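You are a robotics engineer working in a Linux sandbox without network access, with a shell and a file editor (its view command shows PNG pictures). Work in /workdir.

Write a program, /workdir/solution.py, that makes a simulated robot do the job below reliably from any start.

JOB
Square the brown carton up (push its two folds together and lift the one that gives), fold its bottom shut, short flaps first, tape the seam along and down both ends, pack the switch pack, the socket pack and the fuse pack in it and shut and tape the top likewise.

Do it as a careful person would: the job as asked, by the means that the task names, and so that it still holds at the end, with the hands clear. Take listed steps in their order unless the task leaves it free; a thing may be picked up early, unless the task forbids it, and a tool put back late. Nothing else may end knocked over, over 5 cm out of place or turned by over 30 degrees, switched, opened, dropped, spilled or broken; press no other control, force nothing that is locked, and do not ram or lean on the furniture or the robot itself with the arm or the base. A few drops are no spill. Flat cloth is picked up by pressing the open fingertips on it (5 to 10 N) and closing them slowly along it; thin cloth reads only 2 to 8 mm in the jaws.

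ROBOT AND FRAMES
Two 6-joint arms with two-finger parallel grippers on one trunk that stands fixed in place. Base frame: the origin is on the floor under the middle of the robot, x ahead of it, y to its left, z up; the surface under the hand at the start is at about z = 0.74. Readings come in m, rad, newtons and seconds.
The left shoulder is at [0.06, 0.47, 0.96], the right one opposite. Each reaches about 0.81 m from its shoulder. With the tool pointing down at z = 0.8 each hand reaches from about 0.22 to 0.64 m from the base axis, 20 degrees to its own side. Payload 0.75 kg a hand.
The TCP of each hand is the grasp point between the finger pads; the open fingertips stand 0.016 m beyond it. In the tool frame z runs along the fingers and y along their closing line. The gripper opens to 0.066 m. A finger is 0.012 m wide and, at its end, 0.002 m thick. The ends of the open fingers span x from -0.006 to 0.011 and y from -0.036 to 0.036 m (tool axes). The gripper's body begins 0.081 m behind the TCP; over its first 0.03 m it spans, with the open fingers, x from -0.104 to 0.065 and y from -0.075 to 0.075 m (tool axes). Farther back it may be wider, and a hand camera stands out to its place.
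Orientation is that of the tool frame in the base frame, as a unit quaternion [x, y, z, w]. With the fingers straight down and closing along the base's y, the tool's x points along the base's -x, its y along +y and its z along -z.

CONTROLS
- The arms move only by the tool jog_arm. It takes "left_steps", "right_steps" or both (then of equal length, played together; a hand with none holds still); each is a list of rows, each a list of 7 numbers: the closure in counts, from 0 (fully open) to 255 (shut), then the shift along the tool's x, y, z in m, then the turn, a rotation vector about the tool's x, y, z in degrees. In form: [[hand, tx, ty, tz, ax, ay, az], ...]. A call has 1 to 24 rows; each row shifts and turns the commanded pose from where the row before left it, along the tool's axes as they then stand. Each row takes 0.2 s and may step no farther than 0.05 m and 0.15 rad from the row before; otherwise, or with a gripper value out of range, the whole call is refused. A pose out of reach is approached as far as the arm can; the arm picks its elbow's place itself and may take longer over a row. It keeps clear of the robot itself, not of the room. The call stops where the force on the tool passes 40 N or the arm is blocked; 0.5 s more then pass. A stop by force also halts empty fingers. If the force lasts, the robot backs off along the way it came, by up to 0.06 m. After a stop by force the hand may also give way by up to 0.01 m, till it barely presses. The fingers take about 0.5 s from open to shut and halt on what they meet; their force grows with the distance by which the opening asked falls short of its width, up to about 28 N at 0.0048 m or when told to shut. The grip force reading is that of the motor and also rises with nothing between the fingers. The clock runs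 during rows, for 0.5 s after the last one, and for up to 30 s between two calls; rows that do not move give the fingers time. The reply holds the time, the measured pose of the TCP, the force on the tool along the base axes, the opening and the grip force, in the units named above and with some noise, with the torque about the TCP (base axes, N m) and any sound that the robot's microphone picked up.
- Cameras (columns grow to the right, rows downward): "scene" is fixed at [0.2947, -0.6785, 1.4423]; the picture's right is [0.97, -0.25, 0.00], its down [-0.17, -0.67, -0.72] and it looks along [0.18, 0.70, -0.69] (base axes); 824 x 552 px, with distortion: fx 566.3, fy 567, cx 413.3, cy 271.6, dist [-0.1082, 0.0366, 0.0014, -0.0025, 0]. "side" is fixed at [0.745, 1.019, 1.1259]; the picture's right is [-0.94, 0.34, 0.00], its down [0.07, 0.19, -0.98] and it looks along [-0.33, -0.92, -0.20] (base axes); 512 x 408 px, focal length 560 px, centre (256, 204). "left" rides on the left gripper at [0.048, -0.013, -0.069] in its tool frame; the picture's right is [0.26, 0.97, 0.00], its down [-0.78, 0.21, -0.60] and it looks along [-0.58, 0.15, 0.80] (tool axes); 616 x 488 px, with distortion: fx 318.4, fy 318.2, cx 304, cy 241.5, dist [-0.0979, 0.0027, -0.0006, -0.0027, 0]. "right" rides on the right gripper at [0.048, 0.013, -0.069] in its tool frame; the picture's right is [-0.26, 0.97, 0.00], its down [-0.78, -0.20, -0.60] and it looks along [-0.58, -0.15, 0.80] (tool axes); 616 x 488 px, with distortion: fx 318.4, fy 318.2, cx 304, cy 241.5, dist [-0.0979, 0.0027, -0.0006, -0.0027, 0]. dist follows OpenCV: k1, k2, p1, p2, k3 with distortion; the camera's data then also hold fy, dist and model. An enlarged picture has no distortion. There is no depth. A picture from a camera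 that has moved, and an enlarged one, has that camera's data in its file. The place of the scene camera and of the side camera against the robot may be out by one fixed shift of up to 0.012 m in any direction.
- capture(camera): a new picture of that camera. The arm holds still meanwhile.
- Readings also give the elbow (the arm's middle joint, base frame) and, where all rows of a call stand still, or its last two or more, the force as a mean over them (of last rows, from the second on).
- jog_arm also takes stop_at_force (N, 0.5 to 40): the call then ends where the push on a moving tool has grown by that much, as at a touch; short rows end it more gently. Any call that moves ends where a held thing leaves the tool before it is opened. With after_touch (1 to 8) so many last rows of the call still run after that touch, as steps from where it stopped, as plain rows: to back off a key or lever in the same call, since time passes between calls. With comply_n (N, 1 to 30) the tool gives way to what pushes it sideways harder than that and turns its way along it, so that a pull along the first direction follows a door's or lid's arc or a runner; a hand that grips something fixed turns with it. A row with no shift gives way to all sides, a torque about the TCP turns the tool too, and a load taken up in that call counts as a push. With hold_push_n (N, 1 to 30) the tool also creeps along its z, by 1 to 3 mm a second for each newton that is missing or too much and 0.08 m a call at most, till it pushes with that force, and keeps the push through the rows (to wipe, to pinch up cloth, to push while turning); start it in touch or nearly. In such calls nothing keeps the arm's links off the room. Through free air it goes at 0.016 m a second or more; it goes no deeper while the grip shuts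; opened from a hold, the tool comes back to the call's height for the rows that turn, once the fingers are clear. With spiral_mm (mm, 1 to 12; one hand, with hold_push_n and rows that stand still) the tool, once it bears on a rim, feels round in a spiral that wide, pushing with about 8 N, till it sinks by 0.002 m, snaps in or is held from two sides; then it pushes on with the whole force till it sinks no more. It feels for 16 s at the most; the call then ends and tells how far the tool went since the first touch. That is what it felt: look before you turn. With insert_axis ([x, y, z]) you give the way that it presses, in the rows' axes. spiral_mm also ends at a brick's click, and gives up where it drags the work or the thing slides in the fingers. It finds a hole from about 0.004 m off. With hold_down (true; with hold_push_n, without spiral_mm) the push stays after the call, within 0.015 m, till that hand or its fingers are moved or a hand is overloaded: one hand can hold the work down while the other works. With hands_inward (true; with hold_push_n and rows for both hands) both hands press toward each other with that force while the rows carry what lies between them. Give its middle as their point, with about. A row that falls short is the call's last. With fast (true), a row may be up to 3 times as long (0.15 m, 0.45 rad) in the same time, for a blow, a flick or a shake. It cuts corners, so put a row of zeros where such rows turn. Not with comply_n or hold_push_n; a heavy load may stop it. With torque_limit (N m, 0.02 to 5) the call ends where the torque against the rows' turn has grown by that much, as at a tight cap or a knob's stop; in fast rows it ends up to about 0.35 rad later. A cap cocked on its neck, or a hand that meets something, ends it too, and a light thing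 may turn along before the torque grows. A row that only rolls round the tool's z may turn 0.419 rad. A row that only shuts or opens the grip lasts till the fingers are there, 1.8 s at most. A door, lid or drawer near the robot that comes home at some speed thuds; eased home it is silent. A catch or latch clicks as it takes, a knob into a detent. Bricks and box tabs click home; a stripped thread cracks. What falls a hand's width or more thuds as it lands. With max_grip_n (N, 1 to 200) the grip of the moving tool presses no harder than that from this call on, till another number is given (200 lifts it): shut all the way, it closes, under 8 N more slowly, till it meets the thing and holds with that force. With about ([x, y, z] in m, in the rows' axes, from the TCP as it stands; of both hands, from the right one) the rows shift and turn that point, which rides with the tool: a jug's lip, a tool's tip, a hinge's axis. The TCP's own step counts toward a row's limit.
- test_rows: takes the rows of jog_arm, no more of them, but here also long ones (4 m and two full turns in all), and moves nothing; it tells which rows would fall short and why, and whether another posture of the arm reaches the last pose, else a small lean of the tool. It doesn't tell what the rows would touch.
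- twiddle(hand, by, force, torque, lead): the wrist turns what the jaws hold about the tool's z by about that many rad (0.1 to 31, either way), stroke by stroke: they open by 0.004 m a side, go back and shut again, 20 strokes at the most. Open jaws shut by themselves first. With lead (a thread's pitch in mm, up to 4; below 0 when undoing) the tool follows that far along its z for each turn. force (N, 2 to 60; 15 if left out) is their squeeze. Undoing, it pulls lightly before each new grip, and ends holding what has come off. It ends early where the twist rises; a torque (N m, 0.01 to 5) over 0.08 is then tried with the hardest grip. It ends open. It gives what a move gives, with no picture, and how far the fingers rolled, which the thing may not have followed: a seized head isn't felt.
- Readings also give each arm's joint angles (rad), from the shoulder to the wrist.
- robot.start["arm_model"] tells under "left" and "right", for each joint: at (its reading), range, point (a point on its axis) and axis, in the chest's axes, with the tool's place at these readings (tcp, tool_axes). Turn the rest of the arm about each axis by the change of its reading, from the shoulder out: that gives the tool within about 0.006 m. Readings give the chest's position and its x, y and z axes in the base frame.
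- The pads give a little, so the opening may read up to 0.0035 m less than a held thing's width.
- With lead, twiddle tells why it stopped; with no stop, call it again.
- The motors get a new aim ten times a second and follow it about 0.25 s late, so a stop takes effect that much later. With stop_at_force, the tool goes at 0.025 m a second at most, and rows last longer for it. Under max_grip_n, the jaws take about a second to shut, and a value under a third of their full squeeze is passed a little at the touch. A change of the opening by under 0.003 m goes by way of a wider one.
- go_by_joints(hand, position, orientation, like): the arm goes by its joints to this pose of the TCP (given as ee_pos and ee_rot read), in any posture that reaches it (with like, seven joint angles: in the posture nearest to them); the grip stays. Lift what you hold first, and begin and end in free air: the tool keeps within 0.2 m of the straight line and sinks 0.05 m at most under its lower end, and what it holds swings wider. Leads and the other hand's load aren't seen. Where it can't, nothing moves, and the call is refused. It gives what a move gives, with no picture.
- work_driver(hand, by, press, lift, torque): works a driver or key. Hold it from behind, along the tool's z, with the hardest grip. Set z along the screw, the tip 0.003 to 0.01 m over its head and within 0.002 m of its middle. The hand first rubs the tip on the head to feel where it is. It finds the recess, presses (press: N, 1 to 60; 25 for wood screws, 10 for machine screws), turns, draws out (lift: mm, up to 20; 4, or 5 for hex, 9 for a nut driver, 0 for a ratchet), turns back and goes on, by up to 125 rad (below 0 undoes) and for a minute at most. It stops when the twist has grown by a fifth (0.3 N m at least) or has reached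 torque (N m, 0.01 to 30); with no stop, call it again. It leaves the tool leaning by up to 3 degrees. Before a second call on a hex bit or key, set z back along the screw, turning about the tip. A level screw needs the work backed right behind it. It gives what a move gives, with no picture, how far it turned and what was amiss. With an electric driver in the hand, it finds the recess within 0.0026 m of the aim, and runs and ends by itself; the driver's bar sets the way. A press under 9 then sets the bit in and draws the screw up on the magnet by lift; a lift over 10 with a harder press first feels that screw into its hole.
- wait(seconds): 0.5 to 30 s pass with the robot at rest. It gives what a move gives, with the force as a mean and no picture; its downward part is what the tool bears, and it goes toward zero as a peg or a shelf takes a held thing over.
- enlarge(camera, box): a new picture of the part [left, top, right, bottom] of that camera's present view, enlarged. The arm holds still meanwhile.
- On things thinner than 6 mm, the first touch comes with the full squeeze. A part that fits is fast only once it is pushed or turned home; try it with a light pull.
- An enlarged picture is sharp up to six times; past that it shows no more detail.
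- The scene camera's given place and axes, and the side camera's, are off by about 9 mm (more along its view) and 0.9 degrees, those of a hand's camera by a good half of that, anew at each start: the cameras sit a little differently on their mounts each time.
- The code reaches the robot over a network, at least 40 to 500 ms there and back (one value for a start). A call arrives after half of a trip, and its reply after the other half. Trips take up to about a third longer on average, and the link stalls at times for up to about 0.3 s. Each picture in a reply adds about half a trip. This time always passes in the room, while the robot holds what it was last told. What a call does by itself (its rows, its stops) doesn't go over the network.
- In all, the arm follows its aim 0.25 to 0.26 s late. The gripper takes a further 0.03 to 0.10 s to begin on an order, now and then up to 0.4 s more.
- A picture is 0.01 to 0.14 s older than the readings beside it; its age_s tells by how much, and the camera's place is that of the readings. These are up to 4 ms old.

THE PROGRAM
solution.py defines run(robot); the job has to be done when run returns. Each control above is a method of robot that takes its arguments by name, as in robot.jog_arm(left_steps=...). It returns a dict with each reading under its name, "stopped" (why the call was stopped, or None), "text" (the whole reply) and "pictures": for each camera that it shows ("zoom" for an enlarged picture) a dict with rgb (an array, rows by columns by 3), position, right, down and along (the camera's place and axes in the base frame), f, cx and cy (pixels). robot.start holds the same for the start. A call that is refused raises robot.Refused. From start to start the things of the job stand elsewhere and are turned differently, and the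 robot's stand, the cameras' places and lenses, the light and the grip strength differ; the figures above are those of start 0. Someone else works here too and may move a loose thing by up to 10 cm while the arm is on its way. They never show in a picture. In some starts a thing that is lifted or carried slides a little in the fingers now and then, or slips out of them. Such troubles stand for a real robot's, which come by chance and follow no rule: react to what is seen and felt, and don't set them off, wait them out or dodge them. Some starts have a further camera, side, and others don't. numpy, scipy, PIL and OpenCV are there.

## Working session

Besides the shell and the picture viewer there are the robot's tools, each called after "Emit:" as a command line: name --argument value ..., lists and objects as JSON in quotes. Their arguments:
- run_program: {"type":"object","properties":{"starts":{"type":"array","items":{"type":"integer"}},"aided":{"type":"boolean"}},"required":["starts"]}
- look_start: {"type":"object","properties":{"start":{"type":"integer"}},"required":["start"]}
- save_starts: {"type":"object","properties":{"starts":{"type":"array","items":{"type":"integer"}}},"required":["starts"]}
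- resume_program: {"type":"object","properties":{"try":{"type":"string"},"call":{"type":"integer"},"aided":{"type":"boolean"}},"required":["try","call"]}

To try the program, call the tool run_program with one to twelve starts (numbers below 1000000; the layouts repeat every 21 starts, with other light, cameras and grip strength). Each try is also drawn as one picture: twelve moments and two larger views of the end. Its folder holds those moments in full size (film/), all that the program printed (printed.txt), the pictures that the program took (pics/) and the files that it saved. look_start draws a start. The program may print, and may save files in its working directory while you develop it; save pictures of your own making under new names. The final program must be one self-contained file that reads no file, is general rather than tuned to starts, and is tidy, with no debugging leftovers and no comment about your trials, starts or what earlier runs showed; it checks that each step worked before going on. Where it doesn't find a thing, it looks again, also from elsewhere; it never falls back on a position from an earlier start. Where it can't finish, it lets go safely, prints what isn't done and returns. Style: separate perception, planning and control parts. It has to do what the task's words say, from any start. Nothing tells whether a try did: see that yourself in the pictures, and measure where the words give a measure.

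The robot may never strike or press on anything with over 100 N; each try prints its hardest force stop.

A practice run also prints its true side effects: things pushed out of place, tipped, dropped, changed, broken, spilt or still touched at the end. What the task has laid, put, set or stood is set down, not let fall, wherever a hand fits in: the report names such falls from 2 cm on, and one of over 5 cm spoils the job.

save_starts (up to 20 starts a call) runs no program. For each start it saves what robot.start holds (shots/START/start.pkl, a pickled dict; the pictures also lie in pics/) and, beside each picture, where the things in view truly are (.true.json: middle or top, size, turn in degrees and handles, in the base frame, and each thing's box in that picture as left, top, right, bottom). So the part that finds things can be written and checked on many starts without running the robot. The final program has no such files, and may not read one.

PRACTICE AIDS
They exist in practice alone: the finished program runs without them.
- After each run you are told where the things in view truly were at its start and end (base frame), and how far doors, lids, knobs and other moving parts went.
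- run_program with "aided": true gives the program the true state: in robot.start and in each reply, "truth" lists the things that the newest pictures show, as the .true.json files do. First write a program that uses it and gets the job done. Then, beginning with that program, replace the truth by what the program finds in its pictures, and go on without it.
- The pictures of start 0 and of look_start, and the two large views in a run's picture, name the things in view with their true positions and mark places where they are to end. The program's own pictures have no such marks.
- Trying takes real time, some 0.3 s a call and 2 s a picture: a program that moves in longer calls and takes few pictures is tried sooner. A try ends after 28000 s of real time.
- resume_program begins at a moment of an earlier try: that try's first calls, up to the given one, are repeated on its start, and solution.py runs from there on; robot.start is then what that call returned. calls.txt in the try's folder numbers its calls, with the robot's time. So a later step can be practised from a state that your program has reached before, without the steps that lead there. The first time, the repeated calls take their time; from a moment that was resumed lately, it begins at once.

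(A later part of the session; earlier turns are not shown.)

```bash
cd /workdir; ls; wc -l src/* dev/*.py
```

```text
__pycache__
dev
pics
runs
shots
solution.py
src
start0
v
     3 src/mk.sh
   296 src/p1_geometry.py
   193 src/p2_things.py
   128 src/p3_control.py
   267 src/p4_planning.py
   332 src/p5_moves.py
   173 src/p6_views.py
   171 src/p7_fitting.py
   203 src/p8_eyes.py
   451 src/p9_job.py
    13 dev/an1.py
    15 dev/an2.py
    10 dev/an3.py
    56 dev/cal3.py
    31 dev/cal4.py
    29 dev/calba.py
    30 dev/calba2.py
    57 dev/calfit.py
    30 dev/calmod.py
    23 dev/d1.py
    18 dev/dbg.py
    68 dev/design.py
    16 dev/e1.py
    30 dev/e10.py
    17 dev/e11.py
    12 dev/e12.py
    16 dev/e13.py
    28 dev/e14.py
    15 dev/e15.py
    13 dev/e16.py
    18 dev/e17.py
    22 dev/e18.py
    20 dev/e19.py
    27 dev/e2.py
    16 dev/e20.py
    19 dev/e21.py
    21 dev/e22.py
    27 dev/e23.py
    19 dev/e24.py
    16 dev/e25.py
    12 dev/e26.py
    15 dev/e27.py
    30 dev/e28.py
    25 dev/e29.py
    21 dev/e3.py
    17 dev/e30.py
    27 dev/e31.py
    19 dev/e32.py
    22 dev/e33.py
    24 dev/e34.py
    24 dev/e35.py
    28 dev/e36.py
    35 dev/e37.py
    42 dev/e38.py
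    18 dev/e39.py
    21 dev/e4.py
    31 dev/e5.py
    24 dev/e6.py
    14 dev/e7.py
    18 dev/e8.py
    23 dev/e9.py
    13 dev/gunview.py
    10 dev/lay.py
    24 dev/lay2.py
   250 dev/lib.py
    73 dev/mock.py
    16 dev/mont.py
    26 dev/off.py
    14 dev/s1.py
    21 dev/st.py
    12 dev/t1.py
     6 dev/t2.py
     4 dev/t3.py
    17 dev/t4.py
    11 dev/tab.py
    13 dev/vis.py
  3949 total
```

```bash
cd /workdir; cat src/p1_geometry.py src/p2_things.py
```

```text
"""Square up a flat carton, fold and tape its bottom, pack three packs, fold and tape its top.

Parts: geometry, models of the robot and the things, control, planning, perception, the job.
Lengths are in metres; angles in degrees, except joint angles, which are in radians.
"""
import itertools
import math
from dataclasses import dataclass, field, replace

import cv2
import numpy as np
from scipy import ndimage
from scipy.optimize import least_squares
from scipy.spatial.transform import Rotation


class Failure(Exception):
    """A step could not be done."""


class Slip(Failure):
    """A thing has left the hand that carried it."""


# ======================================================================================
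# Geometry
# ======================================================================================

X, Y, Z = np.eye(3)


def vec(*values):
    return np.array(values, float)


def unit(v):
    v = np.asarray(v, float)
    return v / np.linalg.norm(v, axis=-1, keepdims=True)


def cos(degrees):
    return np.cos(np.radians(degrees))


def sin(degrees):
    return np.sin(np.radians(degrees))


def wrap(degrees, period=360):
    return (degrees + period / 2) % period - period / 2


def heading(degrees):
    return vec(cos(degrees), sin(degrees), 0)


def from_rotvec(v):
    return Rotation.from_rotvec(v).as_matrix()


def to_rotvec(matrix):
    return Rotation.from_matrix(matrix).as_rotvec()


def turn(axis, degrees):
    return from_rotvec(np.asarray(axis, float) * math.radians(degrees))


def axis_turns(axis, radians):
    """Rotation matrices about the coordinate axis of that index, one for each angle."""
    radians = np.asarray(radians, float)
    i, j = (axis + 1) % 3, (axis + 2) % 3
    out = np.zeros(radians.shape + (3, 3))
    out[..., axis, axis] = 1
    out[..., i, i] = out[..., j, j] = np.cos(radians)
    out[..., j, i] = np.sin(radians)
    out[..., i, j] = -np.sin(radians)
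    return out


def frame(z, y):
    """Axes with this z, and with y as near to the given direction as it can be."""
    z = unit(z)
    y = unit(y - z * (y @ z))
    return np.column_stack([np.cross(y, z), y, z])


def pointing(*slants):
    """The downward direction, slanted by so many degrees toward each given direction."""
    return unit(-Z + sum(direction * math.tan(math.radians(angle)) for direction, angle in slants))


def interpolate(poses, step=0.02, angle=0.1):
    """Positions and rotations along straight moves through the poses, the first one included."""
    points, rotations = [poses[0][0][None]], [poses[0][1][None]]
    for (p0, r0), (p1, r1) in zip(poses, poses[1:]):
        twist = to_rotvec(r0.T @ r1)
        count = max(1, math.ceil(max(np.linalg.norm(p1 - p0) / step, np.linalg.norm(twist) / angle) - 1e-6))
        share = np.arange(1, count + 1)[:, None] / count
        points.append(p0 + (p1 - p0) * share)
        rotations.append(r0 @ from_rotvec(twist * share))
    return np.concatenate(points), np.concatenate(rotations)


CUBE = np.array(list(itertools.product((-1.0, 1.0), repeat=3)))


@dataclass
class Box:
    name: str
    centre: np.ndarray
    axes: np.ndarray
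    half: np.ndarray

    def corners(self):
        return self.centre + (CUBE * self.half) @ self.axes.T

    def edges(self, spacing):
        """Points on the edges, as shares of the half sizes, and the edges' directions there."""
        points, directions = [], []
        for axis, direction in enumerate(np.eye(3)):
            count = int(2 * self.half[axis] / spacing)
            for corner in CUBE[CUBE[:, axis] < 0]:
                points += [corner + (2 * k + 1) / count * direction for k in range(count)]
            directions += [direction] * 4 * count
        return np.array(points), np.array(directions)

    def core(self):
        """Half sizes of a box that lies just inside."""
        return self.half - 0.0004

    def hides(self, points, eye):
        start = (points - self.centre) @ self.axes
        way = (eye - self.centre) @ self.axes - start + 1e-9
        near, far = (-self.core() - start) / way, (self.core() - start) / way
        enter, leave = np.minimum(near, far).max(-1), np.maximum(near, far).min(-1)
        return (enter < leave) & (leave > 0) & (enter < 1)

    def distance(self, points):
        """Signed distance of points from the surface."""
        over = np.abs((points - self.centre) @ self.axes) - self.half
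        return np.linalg.norm(np.maximum(over, 0), axis=-1) + np.minimum(over.max(-1), 0)

    def placed(self, origin, axes):
        return type(self)(self.name, origin + axes @ self.centre, axes @ self.axes, self.half)

    def grown(self, margin):
        return replace(self, half=self.half + margin)


class Drum(Box):
    """The cylinder about z that fills a box."""

    def corners(self):
        return self.centre + (self.edges(self.half[0] / 3)[0] * self.half) @ self.axes.T

    def edges(self, spacing):
        angles = np.linspace(0, 360, int(2 * math.pi * self.half[0] / spacing), endpoint=False)
        rim = np.column_stack([cos(angles), sin(angles), 0 * angles])
        return np.vstack([rim - Z, rim + Z]), np.tile(np.cross(Z, rim), (2, 1))

    def core(self):
        return self.half * vec(0.78, 0.78, 1) - 0.0004

    def distance(self, points):
        local = (points - self.centre) @ self.axes
        over = np.stack([np.hypot(local[..., 0], local[..., 1]), np.abs(local[..., 2])], -1) - self.half[1:]
        return np.linalg.norm(np.maximum(over, 0), axis=-1) + np.minimum(over.max(-1), 0)


def block(name, low, high):
    low, high = vec(*low), vec(*high)
    return Box(name, (low + high) / 2, np.eye(3), np.abs(high - low) / 2)


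# ======================================================================================
# Model of the robot
# ======================================================================================

HANDS = ("left", "right")
OPEN = 0.066
TIP = vec(0.002, 0, 0.016)                       # middle of the fingertips, from the TCP
UPPER_ARM, FOREARM, HAND = math.hypot(0.3, 0.06), 0.3, 0.2
ELBOW_BEND = math.atan2(0.06, 0.3)
JOINT_RANGE = np.array([[-3.054, 3.054], [-1.815, 1.2217], [0.035, 3.107],
                        [-3.054, 3.054], [-1.8326, 2.199], [-3.054, 3.054]])
PLATFORM = block("platform", (-0.4, -0.75, 0.6), (0.172, 0.75, 0.832))

# Spheres (x, y, z, radius) in the tool's frame; a finger's y counts from its pad.
FINGER_SPHERES = np.array([[0.002, 0.002, 0.010, 0.007], [0.002, 0.003, -0.003, 0.009],
                           [0.000, 0.005, -0.020, 0.013], [0.000, 0.006, -0.040, 0.018],
                           [0.000, 0.006, -0.064, 0.024]])
BODY_SPHERES = np.array([[0, -0.052, -0.098, 0.022], [0, 0.052, -0.098, 0.022],
                         [0, -0.018, -0.102, 0.027], [0, 0.018, -0.102, 0.027],
                         [0, 0, -0.135, 0.038], [0, 0, -0.17, 0.036], [0, 0, -0.205, 0.04],
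                         [-0.048, 0, -0.135, 0.02], [-0.084, 0, -0.129, 0.03],
                         [0.053, 0.014, -0.082, 0.016], [0.036, 0.01, -0.105, 0.014]])
FINGERS = 2 * len(FINGER_SPHERES)                # the first spheres of an arm are its fingers


class Arm:
    """Kinematics of one arm. Joint angles are as read; offsets and seat make poses true."""

    def __init__(self, hand):
        self.hand = hand
        self.mirror = -1 if hand == "left" else 1
        self.shoulder = vec(0.06, -0.47 * self.mirror, 0.96)
        self.offsets = np.zeros(6)
        self.seat = (np.zeros(3), np.eye(3))     # shift and turn of the whole arm on the trunk
        self.camera = None                       # (position, axes) in the tool's frame
        self.load = (0.0, np.zeros(3))           # mass held, and its centre in the tool's frame
        self.held = np.zeros((0, 4))             # spheres of what is held, in the tool's frame

    def chain(self, q):
        """Elbow, wrist and the frames after joints 1, 3, 4 and 6."""
        base = axis_turns(2, self.mirror * q[..., 0])
        elbow = self.shoulder + UPPER_ARM * (base @ axis_turns(1, q[..., 1] + ELBOW_BEND))[..., 2]
        fore = base @ axis_turns(1, q[..., 1] + q[..., 2])
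        rolled = fore @ axis_turns(2, self.mirror * q[..., 3])
        tool = rolled @ axis_turns(1, q[..., 4]) @ axis_turns(2, self.mirror * q[..., 5])
        return elbow, elbow + FOREARM * fore[..., 2], base, fore, rolled, tool

    def read_pose(self, q):
        """The TCP's pose as the robot reckons it."""
        _, wrist, *_, tool = self.chain(q)
        return wrist + HAND * tool[..., 2], tool

    def seated(self, points):
        return self.shoulder + self.seat[0] + (points - self.shoulder) @ self.seat[1].T

    def pose(self, q, at=TIP):
        """The true pose of the fingertips, or of another point of the tool."""
        point, tool = self.read_pose(q + self.offsets)
        return self.seated(point + tool @ at), self.seat[1] @ tool

    def read_joints(self, point, tool, flipped):
        """Inverse of read_pose; NaN where the pose is out of reach."""
        reach = point - HAND * tool[..., 2] - self.shoulder
        azimuth = np.arctan2(reach[..., 1], reach[..., 0])
        cosine = ((reach ** 2).sum(-1) - UPPER_ARM ** 2 - FOREARM ** 2) / (2 * UPPER_ARM * FOREARM)
        bend = np.arccos(np.where(np.abs(cosine) < 1, cosine, np.nan))
        lift = (np.arctan2(np.hypot(reach[..., 0], reach[..., 1]), reach[..., 2])
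                - np.arctan2(FOREARM * np.sin(bend), UPPER_ARM + FOREARM * cosine))
        rest = np.swapaxes(axis_turns(2, azimuth) @ axis_turns(1, lift + bend), -1, -2) @ tool
        sign = np.where(flipped, -1, 1)
        return np.stack([self.mirror * azimuth, lift - ELBOW_BEND, bend + ELBOW_BEND,
                         self.mirror * np.arctan2(sign * rest[..., 1, 2], sign * rest[..., 0, 2]),
                         sign * np.arccos(np.clip(rest[..., 2, 2], -1, 1)),
                         self.mirror * np.arctan2(sign * rest[..., 2, 1], -sign * rest[..., 2, 0])], -1)

    def joints(self, point, tool, flipped):
        """Inverse of pose."""
        point, tool = self.shoulder + (point - self.shoulder - self.seat[0]) @ self.seat[1], self.seat[1].T @ tool
        return wrap(self.read_joints(point - tool @ TIP, tool, flipped) - self.offsets, 2 * math.pi)

    def gravity(self, q):
        """Torque that gravity puts on each joint."""
        elbow, wrist, base, fore, rolled, tool = self.chain(q)
        axes = [self.mirror * Z, base[:, 1], base[:, 1], self.mirror * fore[:, 2], rolled[:, 1],
                self.mirror * tool[:, 2]]
        pivots = [self.shoulder, self.shoulder, elbow, wrist, wrist, wrist]
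        masses = [(1, 0.8, self.shoulder + 0.68 * (elbow - self.shoulder)),
                  (2, 0.32, elbow + 0.35 * (wrist - elbow)), (3, 0.41, elbow + 0.85 * (wrist - elbow)),
                  (4, 0.12, wrist + 0.04 * tool[:, 2]), (5, 0.6, wrist + tool @ vec(-0.01, 0, 0.1)),
                  (5, self.load[0], wrist + tool @ (HAND * Z + self.load[1]))]
        moments = [sum(mass * (centre - pivot) for link, mass, centre in masses if link >= j)
                   for j, pivot in enumerate(pivots)]
        return 9.81 * (np.cross(Z, np.array(moments)) * np.array(axes)).sum(1)

    def spheres(self, q, opening=OPEN):
        """Centres and radii of spheres that cover fingers, hand, forearm, upper arm and load."""
        elbow, wrist, *_, tool = self.chain(q + self.offsets)
        finger = FINGER_SPHERES + vec(0, opening / 2, 0, 0)
        local = np.vstack([finger, finger * vec(1, -1, 1, 1), BODY_SPHERES * vec(1, self.mirror, 1, 1), self.held])
        hand = (wrist + HAND * tool[..., 2])[..., None, :] + local[:, :3] @ np.swapaxes(tool, -1, -2)
        share = np.linspace(0, 0.84, 6)[:, None]
        fore = elbow[..., None, :] + (wrist - elbow)[..., None, :] * share
        upper = elbow[..., None, :] + (self.shoulder - elbow)[..., None, :] * share[1:5]
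        radii = np.r_[local[:, 3], 0.06, 0.04, 0.035, 0.05, 0.05, 0.035, [0.04] * 4]
        return self.seated(np.concatenate([hand, fore, upper], -2)), radii

    def within_reach(self, point, tool, reach=0.578):
        """The tool, leant about its fingertips toward the shoulder as far as reach demands."""
        home = self.shoulder + self.seat[0] - point
        for _ in range(90):
            if np.linalg.norm(home + (HAND + TIP[2]) * tool[:, 2]) <= reach:
                break
            tool = turn(unit(np.cross(-tool[:, 2], home)), 0.6) @ tool
        return tool


def joint_margin(q):
    """How far each posture is from joint limits and from the wrist's and elbow's dead points."""
    margin = np.minimum(q - JOINT_RANGE[:, 0], JOINT_RANGE[:, 1] - q).min(-1)
    margin = np.minimum(margin, np.minimum(np.abs(q[..., 4]) - 0.1, q[..., 2] - 0.5))
    return np.nan_to_num(margin, nan=-1.0)


# ======================================================================================
# Models of the things
# ======================================================================================

TABLE = 0.74
BOARD = 0.0035
HALF_LENGTH, HALF_WIDTH = 0.1118, 0.0768         # to the middle of the walls' board
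SHORT_HINGE, LONG_HINGE = 0.0475, 0.051          # from the middle of the walls
FLAP = 0.075
SHUT = LONG_HINGE + BOARD / 2
OPEN_FLAPS, SHUT_FLAPS = (0.0,) * 4, (90.0,) * 4


@dataclass(frozen=True)
class Carton:
    """The carton is a tube with four flaps at either mouth.

    u runs along its long walls, `axis` through the tube and w across. The `upper` mouth is the
    one that `axis` points to: on top when the carton stands, its bottom when it lies. Flaps are
    listed as -u, +u (the short ones), -w, +w; 0 is straight, 90 shut, below 0 splayed.
    `corner` is the angle between the walls: about 2 when flat, 90 when square.
    """
    x: float
    y: float
    yaw: float
    lying: bool = True
    corner: float = 2.0
    upper: tuple = OPEN_FLAPS
    lower: tuple = OPEN_FLAPS

    @property
    def axes(self):
        u = heading(self.yaw)
        axis = np.cross(u, Z) if self.lying else Z
        return np.column_stack([u, np.cross(axis, u), axis])

    @property
    def rise(self):
        """Half the distance between the long walls."""
        return (HALF_WIDTH - BOARD / 2) * sin(self.corner) + BOARD / 2

    @property
    def centre(self):
        if self.lying:
            return vec(self.x, self.y, TABLE + self.rise + BOARD / 2)
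        return vec(self.x, self.y, TABLE + max(SHUT, LONG_HINGE + FLAP * cos(self.lower[2])))

    def at(self, along, across, height):
        return self.centre + self.axes @ vec(along, across, height)

    def ground(self):
        """A tall box over the ground that it takes."""
        along, across = HALF_LENGTH + HALF_WIDTH * abs(cos(self.corner)), HALF_WIDTH + BOARD / 2
        half = vec(along, LONG_HINGE + FLAP if self.lying else across, 1)
        return Box("ground", vec(self.x, self.y, TABLE), turn(Z, self.yaw), half)

    def wall(self, side):
        """Middle, inward normal, hinge height and half length of a wall, in the carton's axes."""
        sign = 1 if side % 2 else -1
        c, s = cos(self.corner), sin(self.corner)
        if side < 2:
            return sign * vec(0.11 + s * BOARD / 2, -c * BOARD / 2, 0), -sign * vec(s, -c, 0), SHORT_HINGE, 0.075
        return sign * vec(0.075 * c, self.rise, 0), -sign * Y, LONG_HINGE, 0.11

    def hinge(self, side):
        """Middle of an upper flap's hinge, and its wall's inward normal."""
        middle, inward, height, _ = self.wall(side)
        return self.centre + self.axes @ (middle + height * Z), self.axes @ inward

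    def boxes(self):
        out = []
        for side in range(4):
            middle, inward, height, length = self.wall(side)
            edge = np.cross(Z, inward)
            out.append(Box(f"carton wall {side}", middle, np.column_stack([inward, edge, Z]),
                           vec(BOARD / 2, length, height)))
            for mouth, sign, angles in (("upper", 1, self.upper), ("lower", -1, self.lower)):
                tilt = angles[side]
                along = sign * cos(tilt) * Z + sin(tilt) * inward
                out.append(Box(f"carton {mouth} flap {side}", middle + sign * height * Z + along * FLAP / 2,
                               np.column_stack([np.cross(edge, along), edge, along]),
                               vec(BOARD / 2, length - 0.001, FLAP / 2)))
        centre, axes = self.centre, self.axes
        return [box.placed(centre, axes) for box in out]


PACK_SIZES = {"switch pack": (0.115, 0.056, 0.034), "socket pack": (0.115, 0.056, 0.038),
              "fuse pack": (0.085, 0.05, 0.034)}


@dataclass(frozen=True)
class Pack:
    name: str
    x: float
    y: float
    yaw: float
    size: tuple
    foot: float = TABLE

    @property
    def centre(self):
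        return vec(self.x, self.y, self.foot + self.size[2] / 2)

    @property
    def axes(self):
        return turn(Z, self.yaw)

    def boxes(self):
        return [Box(self.name, self.centre, self.axes, vec(*self.size) / 2)]

    def spheres(self):
        length, width, height = np.array(self.size) / 2
        return np.array([[along, across, 0, height + 0.003] for across in (height - width, width - height)
                         for along in np.linspace(height - length, length - height, 4)])


# The tape gun's frame: origin in the middle of the handle, x toward the nose, z up when it lies.
GUN_HEIGHT = 0.029
ROLL, ROLL_RADIUS = vec(0.1283, 0.0267, 0), 0.054
ROLLER, ROLLER_RADIUS = vec(0.2335, -0.0335, 0), 0.0125
TAPE_WIDTH = 0.048
GUN_MASS, GUN_BALANCE = 0.55, vec(0.12, 0, 0)
GUN_PARTS = [block("gun handle", (-0.06, -0.011, -0.016), (0.068, 0.011, 0.016)),
             Drum("gun roll", ROLL, np.eye(3), vec(ROLL_RADIUS, ROLL_RADIUS, TAPE_WIDTH / 2)),
             Drum("gun hub", ROLL, np.eye(3), vec(0.038, 0.038, TAPE_WIDTH / 2 + 0.0005)),
             Box("gun tape", vec(0.1985, -0.012, 0), turn(Z, -55), vec(0.041, 0.0005, TAPE_WIDTH / 2)),
             Drum("gun roller", ROLLER, np.eye(3), vec(ROLLER_RADIUS, ROLLER_RADIUS, 0.026))]
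GUN_SPHERES = np.array([[-0.045, 0, 0, 0.02], [0, 0, 0, 0.02], [*ROLLER, 0.029], [0.2, -0.01, 0, 0.029]]
                       + [[*(ROLL + 0.03 * heading(a)), 0.029] for a in range(0, 360, 60)])


@dataclass(frozen=True)
class Gun:
    x: float
    y: float
    yaw: float

    @property
    def centre(self):
        return vec(self.x, self.y, TABLE + GUN_HEIGHT)

    @property
    def axes(self):
        return turn(Z, self.yaw)

    def boxes(self):
        return [box.placed(self.centre, self.axes) for box in GUN_PARTS]


@dataclass
class Grip:
    """The pose of the fingertips in the frame of a thing."""
    point: np.ndarray
    axes: np.ndarray

    def on(self, centre, axes):
        """The fingertips' pose when the thing has this one."""
        return centre + axes @ self.point, axes @ self.axes

    def carried(self, point, tool):
        """The thing's pose when the fingertips have this one."""
        axes = tool @ self.axes.T
        return point - axes @ self.point, axes

    def in_tool(self, points):
        return (points - self.point) @ self.axes + TIP

    def spheres(self, spheres):
        return np.column_stack([self.in_tool(spheres[:, :3]), spheres[:, 3]])


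@dataclass
class Scene:
    """What is known to stand on the table."""
    carton: Carton = None
    gun: Gun = None
    packs: dict = field(default_factory=dict)
    fixtures: list = field(default_factory=list)
    table: np.ndarray = None                     # outline of the table top

    def boxes(self, without=()):
        things = [thing for thing in (self.carton, self.gun, *self.packs.values()) if thing is not None]
        boxes = [box for thing in things for box in thing.boxes()] + self.fixtures + [PLATFORM]
        return [box for box in boxes if not box.name.startswith(tuple(without))]

    def on_table(self, points):
        """How far points lie within the table's outline."""
        sides = unit(np.roll(self.table, -1, 0) - self.table)
        inward = sides[:, ::-1] * vec(-1, 1)
        inward *= np.sign(((self.table.mean(0) - self.table) * inward).sum(1))[:, None]
        return (points[..., :2] @ inward.T - (self.table * inward).sum(1)).min(-1)
```

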